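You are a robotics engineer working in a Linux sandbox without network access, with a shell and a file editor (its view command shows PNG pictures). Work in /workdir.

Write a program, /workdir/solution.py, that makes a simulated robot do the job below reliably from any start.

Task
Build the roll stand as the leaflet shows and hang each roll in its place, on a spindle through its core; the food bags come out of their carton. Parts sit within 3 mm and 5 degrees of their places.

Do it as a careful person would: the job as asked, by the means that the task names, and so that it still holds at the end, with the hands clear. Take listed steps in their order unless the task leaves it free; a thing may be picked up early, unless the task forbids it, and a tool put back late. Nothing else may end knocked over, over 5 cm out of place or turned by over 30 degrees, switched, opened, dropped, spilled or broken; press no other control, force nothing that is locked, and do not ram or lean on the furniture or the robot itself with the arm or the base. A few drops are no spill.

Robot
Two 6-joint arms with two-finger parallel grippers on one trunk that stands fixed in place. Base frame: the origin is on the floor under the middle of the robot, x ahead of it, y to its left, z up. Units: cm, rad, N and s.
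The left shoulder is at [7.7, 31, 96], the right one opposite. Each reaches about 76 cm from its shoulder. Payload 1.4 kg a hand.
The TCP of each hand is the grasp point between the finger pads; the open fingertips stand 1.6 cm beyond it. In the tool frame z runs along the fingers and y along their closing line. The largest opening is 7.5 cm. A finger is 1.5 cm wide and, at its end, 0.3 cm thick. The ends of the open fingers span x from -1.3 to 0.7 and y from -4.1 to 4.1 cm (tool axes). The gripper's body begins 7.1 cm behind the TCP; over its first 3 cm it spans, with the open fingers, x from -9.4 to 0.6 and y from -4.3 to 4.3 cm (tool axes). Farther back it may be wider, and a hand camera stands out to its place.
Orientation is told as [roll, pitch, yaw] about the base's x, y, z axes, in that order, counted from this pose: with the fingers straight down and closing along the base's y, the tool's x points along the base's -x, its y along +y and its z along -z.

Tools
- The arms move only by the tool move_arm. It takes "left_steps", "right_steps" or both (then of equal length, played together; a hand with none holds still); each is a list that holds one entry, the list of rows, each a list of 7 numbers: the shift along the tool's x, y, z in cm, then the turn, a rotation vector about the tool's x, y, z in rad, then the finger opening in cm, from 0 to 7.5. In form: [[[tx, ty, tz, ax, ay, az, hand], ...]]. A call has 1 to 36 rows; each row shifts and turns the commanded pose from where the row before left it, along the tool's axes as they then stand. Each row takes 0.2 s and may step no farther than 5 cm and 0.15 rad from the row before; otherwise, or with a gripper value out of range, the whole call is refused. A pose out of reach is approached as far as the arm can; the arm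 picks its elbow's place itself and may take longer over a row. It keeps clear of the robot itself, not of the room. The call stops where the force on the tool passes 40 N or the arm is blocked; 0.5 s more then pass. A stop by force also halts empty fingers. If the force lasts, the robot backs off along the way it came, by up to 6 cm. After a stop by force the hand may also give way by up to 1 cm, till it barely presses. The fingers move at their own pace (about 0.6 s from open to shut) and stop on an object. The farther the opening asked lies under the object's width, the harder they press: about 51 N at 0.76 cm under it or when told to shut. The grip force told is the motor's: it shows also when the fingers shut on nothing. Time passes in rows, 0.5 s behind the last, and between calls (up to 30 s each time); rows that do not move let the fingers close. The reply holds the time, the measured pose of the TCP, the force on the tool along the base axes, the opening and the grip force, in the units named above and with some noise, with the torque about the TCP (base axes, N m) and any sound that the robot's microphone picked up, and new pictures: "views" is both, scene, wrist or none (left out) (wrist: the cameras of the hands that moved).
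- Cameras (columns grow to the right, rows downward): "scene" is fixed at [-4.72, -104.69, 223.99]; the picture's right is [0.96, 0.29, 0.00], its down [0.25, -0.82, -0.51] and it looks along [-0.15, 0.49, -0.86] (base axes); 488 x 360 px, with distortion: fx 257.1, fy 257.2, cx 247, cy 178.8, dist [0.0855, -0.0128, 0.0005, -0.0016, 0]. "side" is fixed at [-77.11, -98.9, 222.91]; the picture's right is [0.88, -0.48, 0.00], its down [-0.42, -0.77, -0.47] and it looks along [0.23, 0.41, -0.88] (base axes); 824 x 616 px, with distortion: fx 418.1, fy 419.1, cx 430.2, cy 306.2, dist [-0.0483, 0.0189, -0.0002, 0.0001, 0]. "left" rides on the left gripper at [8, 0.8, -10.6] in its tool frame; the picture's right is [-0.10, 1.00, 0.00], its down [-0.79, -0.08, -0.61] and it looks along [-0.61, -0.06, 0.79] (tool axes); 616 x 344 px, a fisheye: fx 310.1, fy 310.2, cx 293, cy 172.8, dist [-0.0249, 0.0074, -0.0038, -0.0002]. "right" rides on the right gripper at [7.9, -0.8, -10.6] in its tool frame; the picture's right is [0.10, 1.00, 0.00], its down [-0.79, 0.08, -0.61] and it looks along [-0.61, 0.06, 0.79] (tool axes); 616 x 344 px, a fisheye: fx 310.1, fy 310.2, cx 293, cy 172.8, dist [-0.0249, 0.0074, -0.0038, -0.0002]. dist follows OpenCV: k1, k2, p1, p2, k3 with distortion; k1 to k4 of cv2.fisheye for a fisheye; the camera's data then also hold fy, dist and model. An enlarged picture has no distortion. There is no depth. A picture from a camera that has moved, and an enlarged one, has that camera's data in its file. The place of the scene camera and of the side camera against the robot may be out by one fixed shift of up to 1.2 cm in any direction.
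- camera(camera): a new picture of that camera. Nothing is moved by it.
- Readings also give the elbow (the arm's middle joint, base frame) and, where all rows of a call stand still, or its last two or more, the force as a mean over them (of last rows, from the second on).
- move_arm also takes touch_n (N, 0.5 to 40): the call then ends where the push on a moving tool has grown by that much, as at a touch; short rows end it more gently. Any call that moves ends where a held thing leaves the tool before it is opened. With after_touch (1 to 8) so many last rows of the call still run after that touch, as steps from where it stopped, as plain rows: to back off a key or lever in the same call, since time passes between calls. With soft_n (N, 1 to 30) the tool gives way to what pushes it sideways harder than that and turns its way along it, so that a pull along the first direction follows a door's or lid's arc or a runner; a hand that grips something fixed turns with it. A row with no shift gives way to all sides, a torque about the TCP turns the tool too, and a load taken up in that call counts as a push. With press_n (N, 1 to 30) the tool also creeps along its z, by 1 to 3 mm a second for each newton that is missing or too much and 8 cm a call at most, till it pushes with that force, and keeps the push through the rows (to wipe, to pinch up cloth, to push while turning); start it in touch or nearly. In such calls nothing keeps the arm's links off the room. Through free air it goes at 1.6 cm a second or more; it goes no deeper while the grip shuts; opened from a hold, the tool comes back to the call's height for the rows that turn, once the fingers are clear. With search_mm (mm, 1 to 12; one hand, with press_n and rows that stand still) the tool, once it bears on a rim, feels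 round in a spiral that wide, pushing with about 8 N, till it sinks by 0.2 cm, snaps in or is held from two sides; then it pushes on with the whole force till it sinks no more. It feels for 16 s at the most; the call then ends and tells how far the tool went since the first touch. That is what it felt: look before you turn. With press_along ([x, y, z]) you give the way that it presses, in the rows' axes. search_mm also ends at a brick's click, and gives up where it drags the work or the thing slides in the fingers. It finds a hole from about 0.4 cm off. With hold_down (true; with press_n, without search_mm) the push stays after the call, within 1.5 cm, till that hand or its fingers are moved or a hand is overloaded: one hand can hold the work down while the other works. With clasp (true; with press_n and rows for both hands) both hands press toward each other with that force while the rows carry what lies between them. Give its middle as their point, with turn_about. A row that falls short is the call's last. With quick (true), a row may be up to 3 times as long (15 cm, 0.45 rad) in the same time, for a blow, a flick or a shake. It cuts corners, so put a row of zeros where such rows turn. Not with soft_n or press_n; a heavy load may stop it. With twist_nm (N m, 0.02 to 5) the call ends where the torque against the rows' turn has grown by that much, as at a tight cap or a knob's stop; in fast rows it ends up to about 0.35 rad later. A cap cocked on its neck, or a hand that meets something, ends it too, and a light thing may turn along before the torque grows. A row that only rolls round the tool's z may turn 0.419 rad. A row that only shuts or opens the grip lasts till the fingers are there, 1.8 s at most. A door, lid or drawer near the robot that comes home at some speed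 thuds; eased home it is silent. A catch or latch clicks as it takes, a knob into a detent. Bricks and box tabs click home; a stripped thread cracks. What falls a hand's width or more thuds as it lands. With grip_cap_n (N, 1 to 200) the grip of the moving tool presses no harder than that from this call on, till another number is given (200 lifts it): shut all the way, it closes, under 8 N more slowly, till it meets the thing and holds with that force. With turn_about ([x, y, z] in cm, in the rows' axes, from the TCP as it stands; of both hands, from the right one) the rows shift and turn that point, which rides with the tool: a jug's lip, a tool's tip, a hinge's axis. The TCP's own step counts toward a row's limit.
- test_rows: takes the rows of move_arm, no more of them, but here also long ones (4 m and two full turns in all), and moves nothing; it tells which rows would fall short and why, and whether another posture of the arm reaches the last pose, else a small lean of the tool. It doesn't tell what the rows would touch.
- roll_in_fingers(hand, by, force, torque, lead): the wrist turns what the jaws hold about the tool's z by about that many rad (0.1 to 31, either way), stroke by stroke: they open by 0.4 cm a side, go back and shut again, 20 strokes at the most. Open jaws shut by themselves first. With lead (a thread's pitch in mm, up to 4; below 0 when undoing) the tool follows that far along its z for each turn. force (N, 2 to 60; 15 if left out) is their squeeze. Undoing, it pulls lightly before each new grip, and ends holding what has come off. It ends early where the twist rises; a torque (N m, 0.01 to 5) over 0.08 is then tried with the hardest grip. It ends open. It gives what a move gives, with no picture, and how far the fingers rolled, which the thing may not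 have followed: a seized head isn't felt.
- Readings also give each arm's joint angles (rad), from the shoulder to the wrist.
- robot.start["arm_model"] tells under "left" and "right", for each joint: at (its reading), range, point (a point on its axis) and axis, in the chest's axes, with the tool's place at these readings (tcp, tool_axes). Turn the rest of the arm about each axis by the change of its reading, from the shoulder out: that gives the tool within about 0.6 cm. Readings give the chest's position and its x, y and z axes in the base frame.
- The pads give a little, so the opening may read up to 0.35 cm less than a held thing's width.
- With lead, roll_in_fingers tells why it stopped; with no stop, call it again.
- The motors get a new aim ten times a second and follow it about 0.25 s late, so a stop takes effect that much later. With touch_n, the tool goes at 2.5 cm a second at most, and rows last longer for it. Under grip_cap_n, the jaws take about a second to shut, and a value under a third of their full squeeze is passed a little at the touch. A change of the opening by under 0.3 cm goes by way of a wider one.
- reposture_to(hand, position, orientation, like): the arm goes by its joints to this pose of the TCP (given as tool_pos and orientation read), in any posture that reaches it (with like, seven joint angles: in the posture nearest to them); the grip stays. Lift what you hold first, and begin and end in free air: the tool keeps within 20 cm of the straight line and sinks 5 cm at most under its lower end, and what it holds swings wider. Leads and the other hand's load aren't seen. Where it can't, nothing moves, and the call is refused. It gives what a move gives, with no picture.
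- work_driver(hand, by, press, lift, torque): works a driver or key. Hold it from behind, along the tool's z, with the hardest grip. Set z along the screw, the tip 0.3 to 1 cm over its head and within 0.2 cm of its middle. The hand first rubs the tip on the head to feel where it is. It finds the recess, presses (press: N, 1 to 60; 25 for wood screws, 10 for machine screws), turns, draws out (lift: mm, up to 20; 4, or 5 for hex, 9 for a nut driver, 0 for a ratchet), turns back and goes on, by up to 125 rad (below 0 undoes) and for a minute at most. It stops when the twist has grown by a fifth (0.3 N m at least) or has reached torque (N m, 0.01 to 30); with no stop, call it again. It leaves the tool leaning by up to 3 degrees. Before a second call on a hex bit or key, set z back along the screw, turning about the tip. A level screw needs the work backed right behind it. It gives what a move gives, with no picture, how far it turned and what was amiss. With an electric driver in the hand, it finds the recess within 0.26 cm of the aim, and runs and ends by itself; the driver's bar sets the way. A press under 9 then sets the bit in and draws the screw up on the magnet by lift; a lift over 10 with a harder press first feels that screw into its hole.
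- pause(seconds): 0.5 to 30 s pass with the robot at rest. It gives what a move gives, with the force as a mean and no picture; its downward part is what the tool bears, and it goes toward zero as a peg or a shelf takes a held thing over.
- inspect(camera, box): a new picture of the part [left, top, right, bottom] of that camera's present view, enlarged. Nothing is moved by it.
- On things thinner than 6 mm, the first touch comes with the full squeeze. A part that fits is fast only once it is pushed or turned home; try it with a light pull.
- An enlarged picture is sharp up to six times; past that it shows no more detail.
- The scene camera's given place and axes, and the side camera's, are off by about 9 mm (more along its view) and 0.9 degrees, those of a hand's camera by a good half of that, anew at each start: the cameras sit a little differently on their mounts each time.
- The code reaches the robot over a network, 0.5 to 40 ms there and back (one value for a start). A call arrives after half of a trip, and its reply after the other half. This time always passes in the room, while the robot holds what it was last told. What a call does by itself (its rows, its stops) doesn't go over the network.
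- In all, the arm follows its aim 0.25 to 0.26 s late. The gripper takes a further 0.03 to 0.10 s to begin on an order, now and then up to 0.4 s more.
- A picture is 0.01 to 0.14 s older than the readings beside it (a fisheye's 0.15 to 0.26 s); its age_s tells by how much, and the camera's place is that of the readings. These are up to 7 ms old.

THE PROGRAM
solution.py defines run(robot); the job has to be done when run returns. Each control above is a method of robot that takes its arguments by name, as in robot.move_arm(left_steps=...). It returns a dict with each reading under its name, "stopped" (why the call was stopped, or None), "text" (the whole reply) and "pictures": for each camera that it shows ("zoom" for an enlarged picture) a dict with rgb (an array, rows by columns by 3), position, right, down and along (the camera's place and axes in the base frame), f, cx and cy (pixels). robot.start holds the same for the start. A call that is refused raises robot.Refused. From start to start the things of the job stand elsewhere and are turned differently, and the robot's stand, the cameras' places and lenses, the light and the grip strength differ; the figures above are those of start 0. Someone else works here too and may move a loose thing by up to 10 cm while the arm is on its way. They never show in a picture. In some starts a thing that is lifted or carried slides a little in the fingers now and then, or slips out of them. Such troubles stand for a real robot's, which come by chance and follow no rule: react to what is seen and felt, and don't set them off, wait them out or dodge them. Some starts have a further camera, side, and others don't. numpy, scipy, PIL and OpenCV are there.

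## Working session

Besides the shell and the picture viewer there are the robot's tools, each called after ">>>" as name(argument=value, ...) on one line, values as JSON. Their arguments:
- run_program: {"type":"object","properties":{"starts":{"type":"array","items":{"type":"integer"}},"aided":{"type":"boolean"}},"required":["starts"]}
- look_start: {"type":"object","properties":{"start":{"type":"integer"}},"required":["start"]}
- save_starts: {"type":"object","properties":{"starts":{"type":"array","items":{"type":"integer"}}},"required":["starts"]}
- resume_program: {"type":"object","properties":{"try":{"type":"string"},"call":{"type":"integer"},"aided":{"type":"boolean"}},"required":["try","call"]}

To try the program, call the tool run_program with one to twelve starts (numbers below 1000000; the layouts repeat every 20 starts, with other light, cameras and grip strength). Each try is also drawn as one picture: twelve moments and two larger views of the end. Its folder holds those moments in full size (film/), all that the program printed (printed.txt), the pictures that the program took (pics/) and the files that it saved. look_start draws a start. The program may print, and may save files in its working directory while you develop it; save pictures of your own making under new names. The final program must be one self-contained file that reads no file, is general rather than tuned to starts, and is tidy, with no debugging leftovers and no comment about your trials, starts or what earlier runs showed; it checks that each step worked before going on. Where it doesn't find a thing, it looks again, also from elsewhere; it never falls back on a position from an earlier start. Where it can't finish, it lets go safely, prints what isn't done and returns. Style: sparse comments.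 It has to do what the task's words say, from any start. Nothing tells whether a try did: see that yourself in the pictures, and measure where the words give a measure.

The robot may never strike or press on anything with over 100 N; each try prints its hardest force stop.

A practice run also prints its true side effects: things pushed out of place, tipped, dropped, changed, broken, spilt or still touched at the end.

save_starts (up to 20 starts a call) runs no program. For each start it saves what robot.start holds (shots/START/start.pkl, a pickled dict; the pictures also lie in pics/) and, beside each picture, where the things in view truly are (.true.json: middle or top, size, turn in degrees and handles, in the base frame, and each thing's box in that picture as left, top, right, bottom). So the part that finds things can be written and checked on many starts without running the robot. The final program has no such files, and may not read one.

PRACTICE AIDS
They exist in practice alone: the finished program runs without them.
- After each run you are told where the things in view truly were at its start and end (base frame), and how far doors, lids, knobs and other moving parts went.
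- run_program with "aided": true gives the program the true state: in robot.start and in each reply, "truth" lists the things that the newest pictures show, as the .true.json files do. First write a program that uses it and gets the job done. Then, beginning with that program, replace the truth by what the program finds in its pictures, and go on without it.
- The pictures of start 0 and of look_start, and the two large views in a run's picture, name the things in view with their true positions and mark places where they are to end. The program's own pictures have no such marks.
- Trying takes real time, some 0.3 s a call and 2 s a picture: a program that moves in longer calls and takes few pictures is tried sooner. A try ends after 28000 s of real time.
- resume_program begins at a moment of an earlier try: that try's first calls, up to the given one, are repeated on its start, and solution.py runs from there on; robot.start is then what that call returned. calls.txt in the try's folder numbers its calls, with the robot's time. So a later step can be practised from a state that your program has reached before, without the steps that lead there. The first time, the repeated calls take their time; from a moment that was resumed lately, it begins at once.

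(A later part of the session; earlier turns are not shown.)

View /workdir/v/a.png

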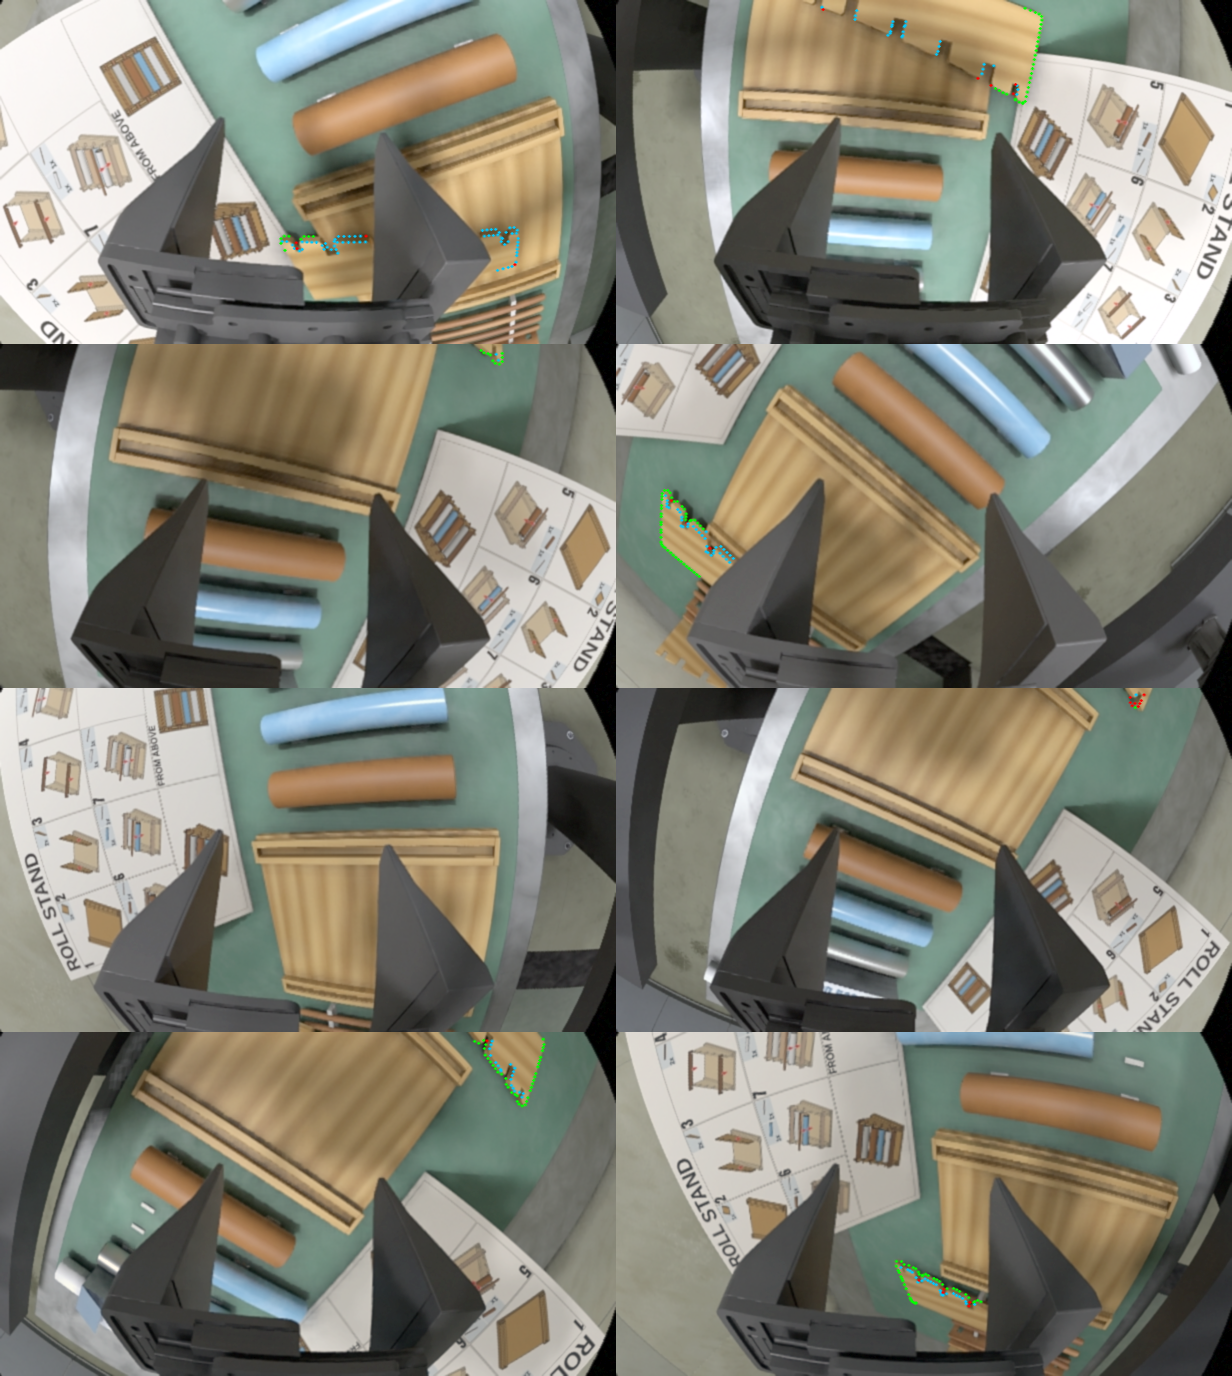

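```bash
cd /workdir && ls && wc -l src/*.py && cat build.sh && cat z_opt.py && diff -rq src src_ctx12c
```

```text
a.out
base0.py
build.sh
calfit.pkl
coll.pkl
dev.py
dry.sh
e.py
e2.py
ed.py
ends.py
fing.pkl
kin.py
lay.py
lg.py
log.txt
meas.py
mont.py
ov.py
pics
plot.py
r031.txt
reach.py
runs
shots
smoke.py
sol_031.py
solution.py
src
src_ctx10
src_ctx11
src_ctx12a
src_ctx12b
src_ctx12c
src_ctx13a
src_ctx4
src_ctx5
src_ctx6
src_ctx7
src_ctx8
src_ctx9
st.py
start0
t_base.py
t_board.py
t_cal.py
t_cal2.py
t_cal3.py
t_cam.py
t_col.py
t_coll.py
t_coll2.py
t_dall.py
t_dd.py
t_dd2.py
t_dd3.py
t_det.py
t_det2.py
t_det3.py
t_det4.py
t_err.py
t_f2.py
t_f3.py
t_f4.py
t_fing.py
t_fit.py
t_fp.py
t_fr.py
t_gap.py
t_gap2.py
t_h1.py
t_job.py
t_kin.py
t_mos.py
t_p.py
t_p2.py
t_p3.py
t_park.py
t_plat.py
t_reach.py
t_roll.py
t_rr.py
t_rr2.py
t_rr3.py
t_rr4.py
t_sg.py
t_tip.py
t_why.py
t_x.py
t_y.py
t_z.py
t_z2.py
tab.py
tab2.py
v
z_coll.py
z_coll2.py
z_dev.py
z_drop.py
z_ins.py
z_opt.py
z_run.py
z_survey.py
z_zoom.py
zm.py
   195 src/a_math.py
   224 src/b_shapes.py
   310 src/c_vision.py
   154 src/d_hand.py
   252 src/e_cell.py
   116 src/f_search.py
   433 src/f_sight.py
   389 src/g_skills.py
   178 src/h_job.py
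   332 src/i_rolls.py
   157 src/j_run.py
  2740 total
#!/bin/bash
# build.sh [dev-suffix]  -> solution.py
cd /workdir; cat src/[a-y]_*.py $@ > solution.py; python3 -c "import ast;ast.parse(open('solution.py').read())" && wc -l solution.py
DROP_COUNT=dict(rail=1,spindle=1,roll=2);DROP_ROWS=dict(panel=20,rail=45,spindle=50,roll=70);MAX_SETBACKS=4;STOP_AT=9
Files src/f_search.py and src_ctx12c/f_search.py differ
Files src/f_sight.py and src_ctx12c/f_sight.py differ
Files src/g_skills.py and src_ctx12c/g_skills.py differ
Files src/h_job.py and src_ctx12c/h_job.py differ
Files src/i_rolls.py and src_ctx12c/i_rolls.py differ
```

```bash
cd /workdir && diff src_ctx12c/f_search.py src/f_search.py; diff src_ctx12c/f_sight.py src/f_sight.py; diff src_ctx12c/g_skills.py src/g_skills.py; diff src_ctx12c/h_job.py src/h_job.py; diff src_ctx12c/i_rolls.py src/i_rolls.py; cat t_fp.py
```

```text
62c62
<     def score(self, places, size):
---
>     def score(self, places, size, taper):
71,72c71,73
<             lines = middle[:, None] + self.LINES @ np.stack([side, across], 1)
<             points = np.float32(lines[:, :, None] + size[0] * self.STATIONS[:, None] * x[:, None, None])
---
>             terms = np.broadcast_arrays(1, size[0] * self.STATIONS, self.LINES[:, :1] * (1 + taper * self.STATIONS),
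>                                         self.LINES[:, 1:])
>             points = np.float32(np.stack(terms, -1) @ np.stack([middle, x, side, across], 1)[:, None])
86,88c87,94
<     def likely(self, stance, count):
<         """The places, in the board's axes, at which the shape in this stance matches the views best."""
<         size = abs(apply(stance, self.shape.high - self.shape.low)) / 2
---
>     def likely(self, stances, count):
>         """The places, in the board's axes, that match the views best, for stances that take up the same room."""
>         size, frame = (self.shape.high - self.shape.low) / 2, along((self.shape.high + self.shape.low) / 2)
>         taper = (panel_top(size[0]) / panel_top(0) - 1) * (self.shape is PANEL and stances[0, 2, 2] < 0.9)
>         if taper:
>             size[2] = panel_top(0) / 2
>             frame = shift(z=size[2]) @ turn(Y, -taper * size[2] / size[0])
>         size = abs(stances[0, :3, :3]) @ size
92c98
<         spots = RANDOM.uniform((-21, -62, 0), (26, 59, np.pi), (120000, 3))
---
>         spots = RANDOM.uniform((-21, -62, 0), (26, 59, 2 * np.pi if taper else np.pi), (120000, 3))
94c100
<             scores = np.concatenate([self.score(self.resting(some, size, relief), size)
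---
>             scores = np.concatenate([self.score(self.resting(some, size, relief), size, taper)
109,110c115,116
<         flips = turn(Z, [0, np.pi][:1 + (self.shape in (CARTON, PANEL, BASE))])
<         return combined(np.array(best), flips) @ stance @ along(-(self.shape.high + self.shape.low) / 2)
---
>         flips = turn(Z, [0, np.pi][:1 + (self.shape in (CARTON, PANEL, BASE) and not taper)])
>         return combined(np.array(best), combined(flips, stances)) @ inv(frame)
17a18,19
> # Degrees about its length at which a flat part may stand, lie or lean.
> STANCES = {"panel": ([0], [90, -90], [45, -45]), "rail": ([0, 180], [90, -90], [55, -55, 125, -125])}
58a61,65
> def spine(part):
>     """Points along a part's middle line."""
>     return apply(part.pose, (part.shape.low + part.shape.high) / 2 + np.linspace(-9, 9, 37)[:, None] * X)[None]
> 
> 
208c215
<         given = hand.camera.place
---
>         given, jaws = hand.camera.place, hand.body[:3]
218c225
<             marks = outline(view, hand.body, hand.fingers)
---
>             marks = outline(view, jaws, hand.fingers)
220c227
<         uv = outline(view, hand.body, hand.fingers)["uv"]
---
>         uv = outline(view, jaws, hand.fingers)["uv"]
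304,306c311,312
<         stances = turn(X, [0, np.pi / 2, -np.pi / 2][:3 if part.shape in (PANEL, RAIL) else 1])
<         for stance in stances:
<             for place in search.likely(stance, 15 // len(stances)):
---
>         for angles in STANCES.get(part.name, [[0]]):
>             for place in search.likely(turn(X, np.radians(angles)), 5 if part.name in STANCES else 15):
308c314
<                 yield place, FOUND + DROPPED * (not low or abs(place[2, 0]) > 0.01)
---
>                 yield place, FOUND + DROPPED * (not low or abs(place[2, :3]).max() < 0.99995)
337d342
<         spine = apply(part.pose, (part.shape.low + part.shape.high) / 2 + np.linspace(-9, 9, 37)[:, None] * X)[None]
340c345,346
<         return (not twin and clearance(skin, solid)[0] > -0.45 and clearance(spine, solid)[0] > 0
---
>         pierced = part.name in STANCES and any(clearance(spine(rod), [part])[0] < 0 for rod in self.named("spindle"))
>         return (not twin and not pierced and clearance(skin, solid)[0] > -0.45 and clearance(spine(part), solid)[0] > 0
38a39,61
> def spare_grips(part):
>     """Grips that only serve to pick up a part that lies awkwardly."""
>     tips = (0.3, 0.8, 1.2)
>     if part.shape is PANEL:
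>         poses, cost = grips((-12.8, -12.2, -11.6, 10.4, 11, 11.6), tips, LEANS[:8], EDGEWAYS, weights=(0, 1))
>         low_end = poses[:, 0, 3] < 0
>         return (shift(z=height_at(part, poses) / 2) @ poses)[low_end], cost[low_end]
>     if part.shape is RAIL:
>         xs = np.arange(-12, 12.1, 1.5)
>         edges, faces = grips(xs, tips, LEANS[::2], EDGEWAYS), grips(xs, (1.0, 1.6, 2.2), LEANS[::2])
>         poses = np.vstack([edges[0], faces[0], turn(X, np.pi) @ faces[0]])
>         return shift(z=1.6) @ poses, np.r_[edges[1] - 0.8, faces[1], faces[1]]
>     xs = np.linspace(1 - part.shape.high[0], part.shape.high[0] - 2, 9)
>     return grips(xs, tips, LEANS[::2], np.linspace(-0.75, 0.75, 7))
> 
> 
> def height_at(part, grasps):
>     """The part's height at the higher side of the pads, which reach farther forward than back."""
>     if part.shape is PANEL:
>         return panel_top(grasps[..., 0, 3] - 0.5 * grasps[..., 0, 0] + 0.9)
>     return part.shape.high[2]
> 
> 
42c65
<     return np.where(edgeways, part.shape.high[2], 2 * part.shape.high[1])
---
>     return np.where(edgeways, height_at(part, grasps), 2 * part.shape.high[1])
313,314c336,337
<     def plan_passing(self, first, part, takes, and_back):
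<         """The merit and the steps of passing a part on from this hand, and perhaps back, into one of these grips."""
---
>     def plan_passing(self, first, part, picks, takes, and_back):
>         """The merit and the steps of picking a part up and passing it on, and perhaps back, into one of the takes."""
326c349
<             gives = options[0], self.rate(first, part, options, [part.pose[None]], np.inf)
---
>             gives = picks[0], self.rate(first, part, picks, [part.pose[None]], np.inf)
341,344c364,371
<             ways += [self.plan_passing(self.other(hand), part, takes[hand], False) for hand in takers]
<             for k, hand in enumerate(takers * 8):
<                 if best_of(ways)[0] < -0.6 - 0.08 * k and (part.shape is not PANEL or part.holder is hand):
<                     ways.append(self.plan_passing(hand, part, takes[hand], True))
---
>             standing = part.shape is PANEL and part.pose[2, 2] > 0.95
>             for picks in (usual_grips(part), spare_grips(part)):
>                 ways += [self.plan_passing(self.other(hand), part, picks, takes[hand], False) for hand in takers]
>                 for k, hand in enumerate(takers * 8):
>                     if best_of(ways)[0] < -0.6 - 0.08 * k and (not standing or part.holder is hand):
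>                         ways.append(self.plan_passing(hand, part, picks, takes[hand], True))
>                 if standing or part.holder in self.hands or np.isfinite(best_of(ways)[0]):
>                     break
158a159,169
>     def pick(self, parts, options, goals, takers):
>         """The merit and the plan for the best of these like parts, and that part. A fallen one may be in the way."""
>         fallen, ways = [part for part in parts if part.home is not None and not self.slot_of(part)], []
>         for part in self.held_first(sorted(parts, key=lambda part: bool(self.slot_of(part)) - (part in fallen))):
>             ways.append((*self.plan(part, options, goals, takers), part))
>             if part in fallen and ways[-1][1]:
>                 return ways[-1]
>             if ways[-1][0] > (1.2 if goals else 2):
>                 break
>         return best_of(ways)
> 
161c172
<         parts, ways = [part for part in self.named(seat.name) if self.slot_of(part) in (None, relay)], []
---
>         parts = [part for part in self.named(seat.name) if self.slot_of(part) in (None, relay)]
164,169c175
<         parts.sort(key=lambda part: bool(self.slot_of(part)))
<         for part in self.held_first(parts):
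<             ways.append((*self.plan(part, usual_grips(part), [self.base.pose @ seat.places], self.hands), part))
<             if ways[-1][0] > 1.2:
<                 break
<         merit, steps, part = best_of(ways)
---
>         merit, steps, part = self.pick(parts, usual_grips(parts[0]), [self.base.pose @ seat.places], self.hands)
322,323c322
<             ways = [(*self.plan(part, SPINDLE_GRIPS, [], [self.left]), part) for part in self.held_first(free)]
<             _, steps, spindle = best_of(ways)
---
>             _, steps, spindle = self.pick(free, SPINDLE_GRIPS, [], [self.left])
325c324
<         for part, steps in sorted(errands, key=lambda errand: -len(errand[1] or ())):
---
>         for part, steps in sorted(errands, key=lambda errand: -9 if errand[1] is None else -len(errand[1])):
from dev import *
import sys
for f in sys.argv[1:]:
    d=load(f);c=d['cell']
    ps=[p for p in c.named('panel') if p.pose[2,2]<0.9]
    T=[t for t in d['truth']['now'] if 'panel' in t['name'] and t['tilt']>20]
    print(f,[(t['tilt'],apply(inv(d['truth']['board']),t['centre']).round(1)) for t in T],'base',c.base.pose[:2,3])
    for p in ps:
        t=time.time();print('  ',(inv(c.board.pose)@p.pose)[:3,3],np.degrees(Rotation.from_matrix(p.pose[:3,:3]).as_euler('xyz')).round())
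        for seat in c.grooves:
            m,steps=c.plan(p,usual_grips(p),[c.base.pose@seat.places],c.hands)
            print('  ',seat.label,round(m,2),[(h.name,g[:3,3].round(1).tolist(),round(g[2,1],1)) for h,g,_ in steps or []],round(time.time()-t,1))
```

```bash
cd /workdir && cat src/g_skills.py
```

```text
# ---------------------------------------------------------------- handling

TOUCH = 22
SQUEEZE = {"carton": 14, **dict.fromkeys(ROLLS, 35)}
LEANS = np.arange(-0.2, 0.91, 0.1)
EDGEWAYS = (-np.pi / 2, np.pi / 2)
NO_WAY = -np.inf, None


def grips(xs, zs, leans, spins=0.0, best=(0.0, 0.2), weights=(0.06, 0.6)):
    """Tool poses across a part, in its axes, and what each costs for straying from the best x and lean.

    Both count forward, away from the hand's camera.
    """
    x, z, lean, flip, spin = grid(xs, zs, leans, (0, np.pi), spins)
    poses = turn(X, spin) @ turn(Z, flip) @ shift(x, 0, z) @ turn(Y, -lean) @ FINGERS_DOWN
    cost = weights[0] * abs(x - best[0]) + weights[1] * abs(lean - best[1]) + 0.4 * (z - z.min()) + 0.6 * abs(spin)
    return poses, cost


def usual_grips(part):
    if part.shape is PANEL:
        between_slots = (-10.3, -6.5, -5.6, -4.7, -1.2, 0, 1.2, 4.7, 5.6)
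        poses, cost = grips(between_slots, 0, LEANS, best=(1.5, 0.3), weights=(0.08, 0.6))
        return shift(z=panel_top(poses[:, 0, 3]) - 2.4) @ poses, cost
    if part.shape is RAIL:
        faces = grips(np.arange(-9, 9.1, 1.5), 2.1, LEANS)
        edges = grips(np.arange(-1.2, 1.3, 0.3), 0.2, (-0.1, 0, 0.1, 0.2), EDGEWAYS, best=(0, 0))
        return np.vstack([faces[0], shift(z=1.6) @ edges[0]]), np.r_[faces[1], edges[1] - 0.8]
    if part.shape is CARTON:
        return grips(np.arange(-4, 4.1, 1), 3.4, LEANS, best=(-2, 0.2))
    if part.shape is SPINDLE:
        return grips(np.arange(-4, 4.1, 2), (0.4, 1.1, 1.4), LEANS, (-0.4, 0, 0.4))
    return grips(np.arange(-8, 8.1, 1), 0.3, LEANS[:10], (-0.4, 0, 0.4), best=(-3, 0.4), weights=(0.1, 0.8))


def spare_grips(part):
    """Grips that only serve to pick up a part that lies awkwardly."""
    tips = (0.3, 0.8, 1.2)
    if part.shape is PANEL:
        poses, cost = grips((-12.8, -12.2, -11.6, 10.4, 11, 11.6), tips, LEANS[:8], EDGEWAYS, weights=(0, 1))
        low_end = poses[:, 0, 3] < 0
        return (shift(z=height_at(part, poses) / 2) @ poses)[low_end], cost[low_end]
    if part.shape is RAIL:
        xs = np.arange(-12, 12.1, 1.5)
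        edges, faces = grips(xs, tips, LEANS[::2], EDGEWAYS), grips(xs, (1.0, 1.6, 2.2), LEANS[::2])
        poses = np.vstack([edges[0], faces[0], turn(X, np.pi) @ faces[0]])
        return shift(z=1.6) @ poses, np.r_[edges[1] - 0.8, faces[1], faces[1]]
    xs = np.linspace(1 - part.shape.high[0], part.shape.high[0] - 2, 9)
    return grips(xs, tips, LEANS[::2], np.linspace(-0.75, 0.75, 7))


def height_at(part, grasps):
    """The part's height at the higher side of the pads, which reach farther forward than back."""
    if part.shape is PANEL:
        return panel_top(grasps[..., 0, 3] - 0.5 * grasps[..., 0, 0] + 0.9)
    return part.shape.high[2]


def girth(part, grasps):
    """The part's width between the pads."""
    edgeways = (abs(grasps[..., 2, 1]) > 0.7) & (not isinstance(part.shape, Rod))
    return np.where(edgeways, height_at(part, grasps), 2 * part.shape.high[1])


def backed(grasps, distance):
    """Grips drawn straight off the part."""
    away = unit(np.cross(grasps[..., :3, 1], X))
    away *= -np.sign((away * grasps[..., :3, 2]).sum(-1, keepdims=True))
    return along(away * np.asarray(distance)[..., None]) @ grasps


def ends_of(part):
    """Points on each end of a part."""
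    skin = part.shape.skin
    return [apply(part.pose, skin[side * skin[:, 0] > 0.6 * part.shape.high[0]][::3]) for side in (-1, 1)]


class Worker(Watcher):
    """Picks things up, passes them from hand to hand and puts them down."""

    def __init__(self, robot):
        super().__init__(robot)
        self.spoilt, self.least_ease = [], 0.3

    def around(self, part):
        return [other for other in self.still() if not other.rides(part)]

    def obstacles(self, part):
        return [other for other in self.around(part) if other.name not in ("board", "table")]

    def held_first(self, parts):
        """Those of the parts that are in a hand, or else all."""
        return [part for part in parts if part.holder in self.hands] or parts

    def packed(self, part):
        return part.holder in self.named("carton")

    def mistrust(self, part):
        """Unless a hand has it, the part is to be looked for anew, along with the carton that it is in."""
        if not any(part.rides(hand) for hand in self.hands):
            self.forget(part.holder if self.packed(part) else part)

    def forward(self, rod):
        """Turns a held rod's axes so that its x points away from the hand's camera and its z toward the hand."""
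        tool = inv(rod.place)
        self.reframe(rod, rod.pose @ turn(X, np.arctan2(tool[1, 2], -tool[2, 2])) @ turn(Z, np.pi * (tool[0, 0] > 0)))

    def ease(self, hand, part, places, grasps):
        """How well the hand gets at the part with each grip at each place: 1 is well, 0 is only just."""
        places, grasps = np.broadcast_arrays(places, grasps)
        tools = places @ grasps
        ease = np.minimum(hand.reaches(tools, raised(tools, 8.0), places @ backed(grasps, 5)) / 0.14, 1)
        k = ease > 0
        if k.any():
            fingers = apply(tools[k], finger_skin(np.minimum(girth(part, grasps[k]) + 0.7, OPEN)))
            ease[k] = np.minimum(ease[k], (clearance(fingers, self.around(part), far=0.5) + 0.15) / 0.6)
            k = ease > 0
        if k.any():
            gaps = self.gaps(hand, hand.solve(tools[k])[0], BODY_SKIN, self.around(part), 1.8)
            ease[k] = np.minimum(ease[k], gaps / 1.8)
        return ease

    def serves(self, hand, goals):
        """Whether the grip on the held part will do at these stages."""
        return all(self.ease(hand, hand.held, stage, inv(hand.held.place)).max() > 0 for stage in goals)

    def rate(self, hand, part, options, stages, enough=1):
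        """The merit of each grip, up to 2, worked out for enough of the best. At each stage one pose has to serve."""
        grasps, cost = options
        cost = cost + sum(0.8 * np.exp(-apart(part.pose @ grasps, tool, 5) / 1.5) for tool in self.spoilt)
        room = np.min([np.ones(len(cost))] + [hand.reaches(stage[:, None] @ grasps).max(0) for stage in stages], axis=0)
        hope = np.where(room / 0.14 > self.least_ease, 2 * np.minimum(room / 0.14, 1) - cost, -np.inf)
        order = np.argsort(-hope)[:np.isfinite(hope).sum()]
        merit = np.full(len(cost), -np.inf)
        for some in (order[k:k + 30] for k in range(0, len(order), 30)):
            if (merit > hope[some[0]]).sum() >= enough:
                break
            ease = clearance(apply(grasps[some], BODY_SKIN), [Part("", part.shape, shift())], far=1.2) - 0.2
            for stage in stages:
                k = ease > self.least_ease
                ease[k] = np.minimum(ease[k], self.ease(hand, part, stage[:, None], grasps[some[k]]).max(0))
            merit[some] = np.where(ease > self.least_ease, 2 * ease - cost[some], -np.inf)
        return merit

    def choose(self, hand, part, options, stages):
        """The merit of the best grip, and that grip."""
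        merit = self.rate(hand, part, options, stages)
        return merit.max(), options[0][merit.argmax()]

    def sight(self, hands, part, tries):
        """Tells whether a part shows where it is thought to be. If it seems to have slid or pivoted, that is noted.

        Without its ends, it has to show clearly, and counts only in the first tries.
        """
        views, watched = self.shoot(*hands), [part] + [part.holder] * (part.holder in self.things)
        fit = self.recheck(hands, {thing: unsure(thing) for thing in watched}, views)
        ends, share = fit.support([part], across=True) if fit else (0, 0.0)
        if fit and fit.support([part])[0] < (10 if part.holder.name in ROLLS else 25):
            return False
        if self.packed(part) or (ends >= 5 and share > 0.7):
            return bool(fit)
        place, doubt = part.place, part.doubt
        self.relocate(part, views, 0.16 if fit and ends < 5 else 0.05)
        if apart(place, part.place, 10) > 1.0:
            return False
        part.place, part.doubt = place, doubt
        return bool(fit) and fit.support([part])[1] > 0.86 - 0.03 * tries and (ends >= 5 or tries < 2)

    def seek(self, hand, part):
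        """Looks at a part with this hand's camera from one place after another, and tells whether it showed."""
        eyes, hands, place = [], [hand] + [self.other(hand)] * part.rides(self.other(hand)), part.place
        while not self.sight(hands, part, len(eyes)):
            eyes.append(hand.camera.pose)
            if len(eyes) > 4:
                part.place = place
                return False
            self.watch(hand, ends_of(part), span=(24, 36), steep=0.25 if len(hands) > 1 else 0.8, unlike=eyes)
        return True

    def opening_for(self, hand, part, grasp):
        """The opening that leaves the fingers as far from the part as from its neighbours."""
        plays = np.r_[0.7, np.arange(1.0, 3.6, 0.5)]
        openings = np.minimum(girth(part, grasp) + plays, OPEN)
        others = self.around(part) + [p for p in self.limbs(self.other(hand)) if not p.rides(part)]
        gaps = clearance(apply(part.pose @ grasp, finger_skin(openings)), others)
        return openings[np.argmax(np.minimum(plays / 2, gaps))]

    def take(self, hand, part, grasp):
        """Looks at the part from just off it, comes in and shuts the fingers on it."""
        def off(distance):
            return part.pose @ backed(grasp, distance)

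        self.jaws(hand, OPEN)
        gaps = np.arange(2.0, 12.0, 0.5)
        free = clearance(apply(off(gaps), finger_skin(OPEN)), self.still()) > 1.3
        gap = gaps[np.argmax(free & (clearance(apply(off(gaps), finger_skin(0.0)), [part]) > 1.3))]
        if not part.rides(self.other(hand)):
            self.make_room(hand, off(np.array([0, gap])), 3.0)
        self.go(hand, off(gap + 1))
        self.settle(hand, off(gap), 0.5)
        expected = part.pose
        if not self.seek(hand, part) or apart(expected, part.pose, 10) > 2.0:
            self.mistrust(part)
            raise Trouble(f"the {part.name} is not where it was")
        if apart(hand.pose, off(gap), 10) > 1.2:
            self.go(hand, off(gap))
            self.look([hand], {part: 4 * SEEN})
        opening, width = self.opening_for(hand, part, grasp), girth(part, grasp)
        self.spoilt.append(off(0))
        self.jaws(hand, opening)
        self.settle(hand, off(gap - 0.8), 0.25)
        if self.slide(hand, off(0.15), touch_n=TOUCH):
            self.slide(hand, off(gap))
            self.mistrust(part)
            raise Trouble(f"the fingers met something on their way to the {part.name}")
        self.settle(hand, off(0), 0.2, 5, way=(off(0) - off(1))[:3, 3], goes=2)
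        self.jaws(hand, 0, grip_cap_n=SQUEEZE.get(part.name, 200))
        if abs(hand.width + 0.1 - width) > 0.3 + 0.06 * width:
            self.jaws(hand, opening)
            self.slide(hand, off(gap))
            self.mistrust(part)
            raise Trouble(f"the fingers did not close on the {part.name}")
        self.spoilt.pop()
        grasp = nudge(grasp, offset(grasp, inv(part.pose) @ hand.pose) * (1, 0, 1, 0, 1, 0))
        part.home = part.place if part.home is None else part.home
        part.holder, part.place, part.doubt = hand, inv(grasp), SEEN
        hand.held, hand.girth, self.recent = part, width, []

    def lift(self, hand):
        """Raises the held part till it is free."""
        part, heights = hand.held, np.arange(2.5, 9.0, 0.5)
        free = clearance(apply(raised(part.pose, heights), part.shape.skin), self.still()) > 1.5
        if self.slide(hand, raised(hand.pose, heights[np.argmax(free)] + 0.5), touch_n=30):
            raise Trouble(f"the {part.name} is caught")

    def let_go(self, hand, holder):
        """Opens the fingers and draws them off the part, which stays with this holder."""
        part, hand.held, self.recent = hand.held, None, []
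        grasp = inv(part.pose) @ hand.pose
        self.relax(hand)
        part.put(part.pose, holder)
        self.jaws(hand, self.opening_for(hand, part, grasp), grip_cap_n=200)
        poses = part.pose @ backed(grasp, np.arange(1.5, 9.0, 0.5))
        gaps = clearance(apply(poses, finger_skin(0.0)), self.still() + self.limbs(self.other(hand)), far=1.5)
        if self.slide(hand, poses[np.argmax(np.where(hand.reaches(poses) > -0.02, gaps, -9))], touch_n=TOUCH):
            raise Trouble(f"the {hand.name} hand is caught at the {part.name}")

    def carrying(self, hand, pose):
        """The tool pose that brings the held part to this pose."""
        return pose @ inv(hand.held.pose) @ hand.pose

    def put_down(self, hand, places):
        """Sets the held part down at the first handy one of these places. If it has pivoted, that rights it."""
        part = hand.held
        pivots = np.radians([0, -12, 12, -24, 24, -36, 36, -48, 48])
        skins = apply(self.board.pose @ raised(places, 0.6), part.shape.skin)
        merit = 4 * clearance(skins, [thing for thing in self.things if not thing.rides(hand)], far=0.5)
        merit -= np.linspace(0, 0.6, len(places))
        ease = self.ease(hand, part, self.board.pose @ places[:, None], inv(turn(Y, pivots) @ part.place))
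        k, n = np.unravel_index(np.argmax(ease + merit[:, None] - 1.5 * abs(pivots)), ease.shape)
        pose, pivot = self.board.pose @ places[k], turn(Y, pivots[n])
        self.go(hand, raised(pose @ inv(pivot @ part.place), 3.5 + 22 * abs(np.sin(pivots[n]))))
        self.look([hand], {part: 0.25 * unsure(part)})
        part.place = pivot @ part.place
        self.slide(hand, self.carrying(hand, raised(pose, 1.5)), pace=0.8, free=not n)
        if not n:
            self.settle(hand, self.carrying(hand, raised(pose, 1.0)), 0.25)
        self.slide(hand, self.carrying(hand, raised(pose, -0.1)), free=False, touch_n=TOUCH)
        self.let_go(hand, self.board)
        part.place, part.doubt = places[k], unsure(part)
        if isinstance(part.shape, Rod):
            self.reframe(part, unspun(part.pose))

    def put_back(self, hand):
        """Sets the held part down in a rack or a cradle, or else on a free spot. The carton goes where it stood."""
        part = hand.held
        if part.shape is CARTON:
            return self.put_down(hand, part.home[None])
        x, flip = grid((0, -3, 3), (0, np.pi))
        places = combined(rests(part), shift(x) @ turn(Z, flip))
        if isinstance(part.shape, Rod):
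            self.forward(part)
            x, y, yaw = RANDOM.uniform((-6, -56, -np.pi), (24, 52, np.pi), (3000, 3)).T
            spots = flat_pose(x, y, ground(x, y) + part.shape.radius, yaw)
            skins = apply(self.board.pose @ spots, part.shape.skin)
            free = clearance(skins, self.obstacles(part), far=2.5) > 2
            free &= clearance(skins, [self.board], far=1) > -0.2
            places = combined(np.vstack([places, spots[free][:30]]), turn(X, np.linspace(-0.8, 0.8, 5)))
        return self.put_down(hand, places)

    def meeting(self, first, second, merit):
        """A level frame in the air in which two hands can work together and which of their ways suits it, or None.

        Each of first and second is a hand with its tool poses in the frame's axes: a row of them for each way.
        """
        count = 40000
        x, y, z, yaw, spin = RANDOM.uniform((26, -22, 86, -np.pi, -1.5), (54, 24, 108, np.pi, 1.5), (count, 5)).T
        frames, way = flat_pose(x, y, z, yaw) @ turn(X, spin), RANDOM.integers(len(merit), size=count)
        k, room, toil = np.arange(count), np.full(count, 0.25), 0.05 * z + 0.15 * self.overhang(frames)
        for hand, poses in (first, second):
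            for step in range(poses.shape[1]):
                tools = frames[k] @ poses[way[k], step]
                q, left = hand.solve(tools)
                room[k] = np.minimum(room[k], left)
                travel = np.linalg.norm((q - hand.q) * JOINT_LEVERS, axis=1)
                toil[k] += (0.003 * travel + 0.5 * tools[:, 2, 2] + 0.1 * self.overhang(tools)) / poses.shape[1]
                k = k[room[k] > 0.08]
        (hand, poses), (other, others) = first, second
        for i in k[np.argsort(toil[k] - merit[way[k]] - 5 * room[k])][:600]:
            ghost = hand.ghost(frames[i] @ poses[way[i], 0])
            q, others_q = hand.solve(frames[i] @ poses[way[i]])[0], other.solve(frames[i] @ others[way[i]])[0]
            if (self.gaps(other, others_q, BODY_SKIN, ghost, 2.0).min() > 1.8 and all(
                    self.gaps(*arm, parts=self.still(), far=4.5).min() > 4 for arm in ((hand, q), (other, others_q)))):
                return frames[i], way[i]
        return None

    def plan_hand_over(self, giver, gives, takes):
        """From rated grips of both hands, the best way to pass a part: its merit, both grips and the meeting pose."""
        pairs = np.column_stack(grid(*(np.flatnonzero(np.isfinite(merit)) for _, merit in (gives, takes))))
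        if not len(pairs):
            return None
        i, j = RANDOM.permutation(pairs)[:1500].T
        gripper = [Part("", p.shape, shift(y=side * 1.5)) for p, side in zip(giver.body, (-1, 1, 0, 0))]
        skin = np.vstack([finger_skin(OPEN), BODY_SKIN])[::2]
        gap = clearance(apply(inv(gives[0][i]) @ takes[0][j], skin), gripper, far=3.0)
        merit = np.where(gap > 1.5, 0.5 * (gives[1][i] - 2) + takes[1][j] + 0.4 * (gap - 3), -np.inf)
        k = np.argsort(-merit)[:min(np.isfinite(merit).sum(), 200)]
        gives, takes = gives[0][i[k]], takes[0][j[k]]
        found = len(k) and self.meeting((giver, backed(gives[:, None], (0, 4))),
                                        (self.other(giver), backed(takes[:, None], (0, 7))), merit[k])
        return (merit[k[found[1]]] - 0.4, gives[found[1]], takes[found[1]], found[0]) if found else None

    def plan_passing(self, first, part, picks, takes, and_back):
        """The merit and the steps of picking a part up and passing it on, and perhaps back, into one of the takes."""
        options, second, last = usual_grips(part), self.other(first), []
        if second.held or first.held not in (part, None):
            return NO_WAY
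        if and_back:
            way = self.plan_hand_over(second, (options[0], self.rate(second, part, options, [], np.inf)), takes)
            if not way:
                return NO_WAY
            takes, last = (way[1][None], np.array(way[:1])), [(first, *way[2:])]
        if first.held:
            gives = inv(part.place)[None], np.full(1, 2.0)
        else:
            gives = picks[0], self.rate(first, part, picks, [part.pose[None]], np.inf)
        way = self.plan_hand_over(first, gives, takes)
        return (way[0], [(first, way[1], None)] * (not first.held) + [(second, *way[2:])] + last) if way else NO_WAY

    def plan(self, part, options, goals, takers):
        """The best way to get a part into one of these hands with a grip that serves at the goals: merit and steps."""
        if part.holder in takers and self.serves(part.holder, goals):
            return 2.0, []
        ways = [NO_WAY]
        for hand in takers:
            if not hand.held and part.holder not in self.hands:
                merit, grasp = self.choose(hand, part, options, [part.pose[None], *goals])
                ways.append((merit, [(hand, grasp, None)]))
        if best_of(ways)[0] < 0.2:
            takes = {hand: (options[0], self.rate(hand, part, options, goals, np.inf)) for hand in takers}
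            standing = part.shape is PANEL and part.pose[2, 2] > 0.95
            for picks in (usual_grips(part), spare_grips(part)):
                ways += [self.plan_passing(self.other(hand), part, picks, takes[hand], False) for hand in takers]
                for k, hand in enumerate(takers * 8):
                    if best_of(ways)[0] < -0.6 - 0.08 * k and (not standing or part.holder is hand):
                        ways.append(self.plan_passing(hand, part, picks, takes[hand], True))
                if standing or part.holder in self.hands or np.isfinite(best_of(ways)[0]):
                    break
        return best_of(ways) if np.isfinite(best_of(ways)[0]) else NO_WAY

    def fetch(self, part, steps):
        """Each step is a hand, its grip, and where the other hand is to offer the part if that has it."""
        if steps is None:
            self.least_ease *= 0.65
            self.mistrust(part)
            raise Trouble(f"no hand can bring the {part.name} to its place")
        for hand, grasp, pose in steps:
            giver = self.other(hand)
            if pose is None:
                self.take(hand, part, grasp)
                self.lift(hand)
            else:
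                self.go(giver, self.carrying(giver, pose))
                self.take(hand, part, grasp)
                self.let_go(giver, hand)
        return part.holder
```

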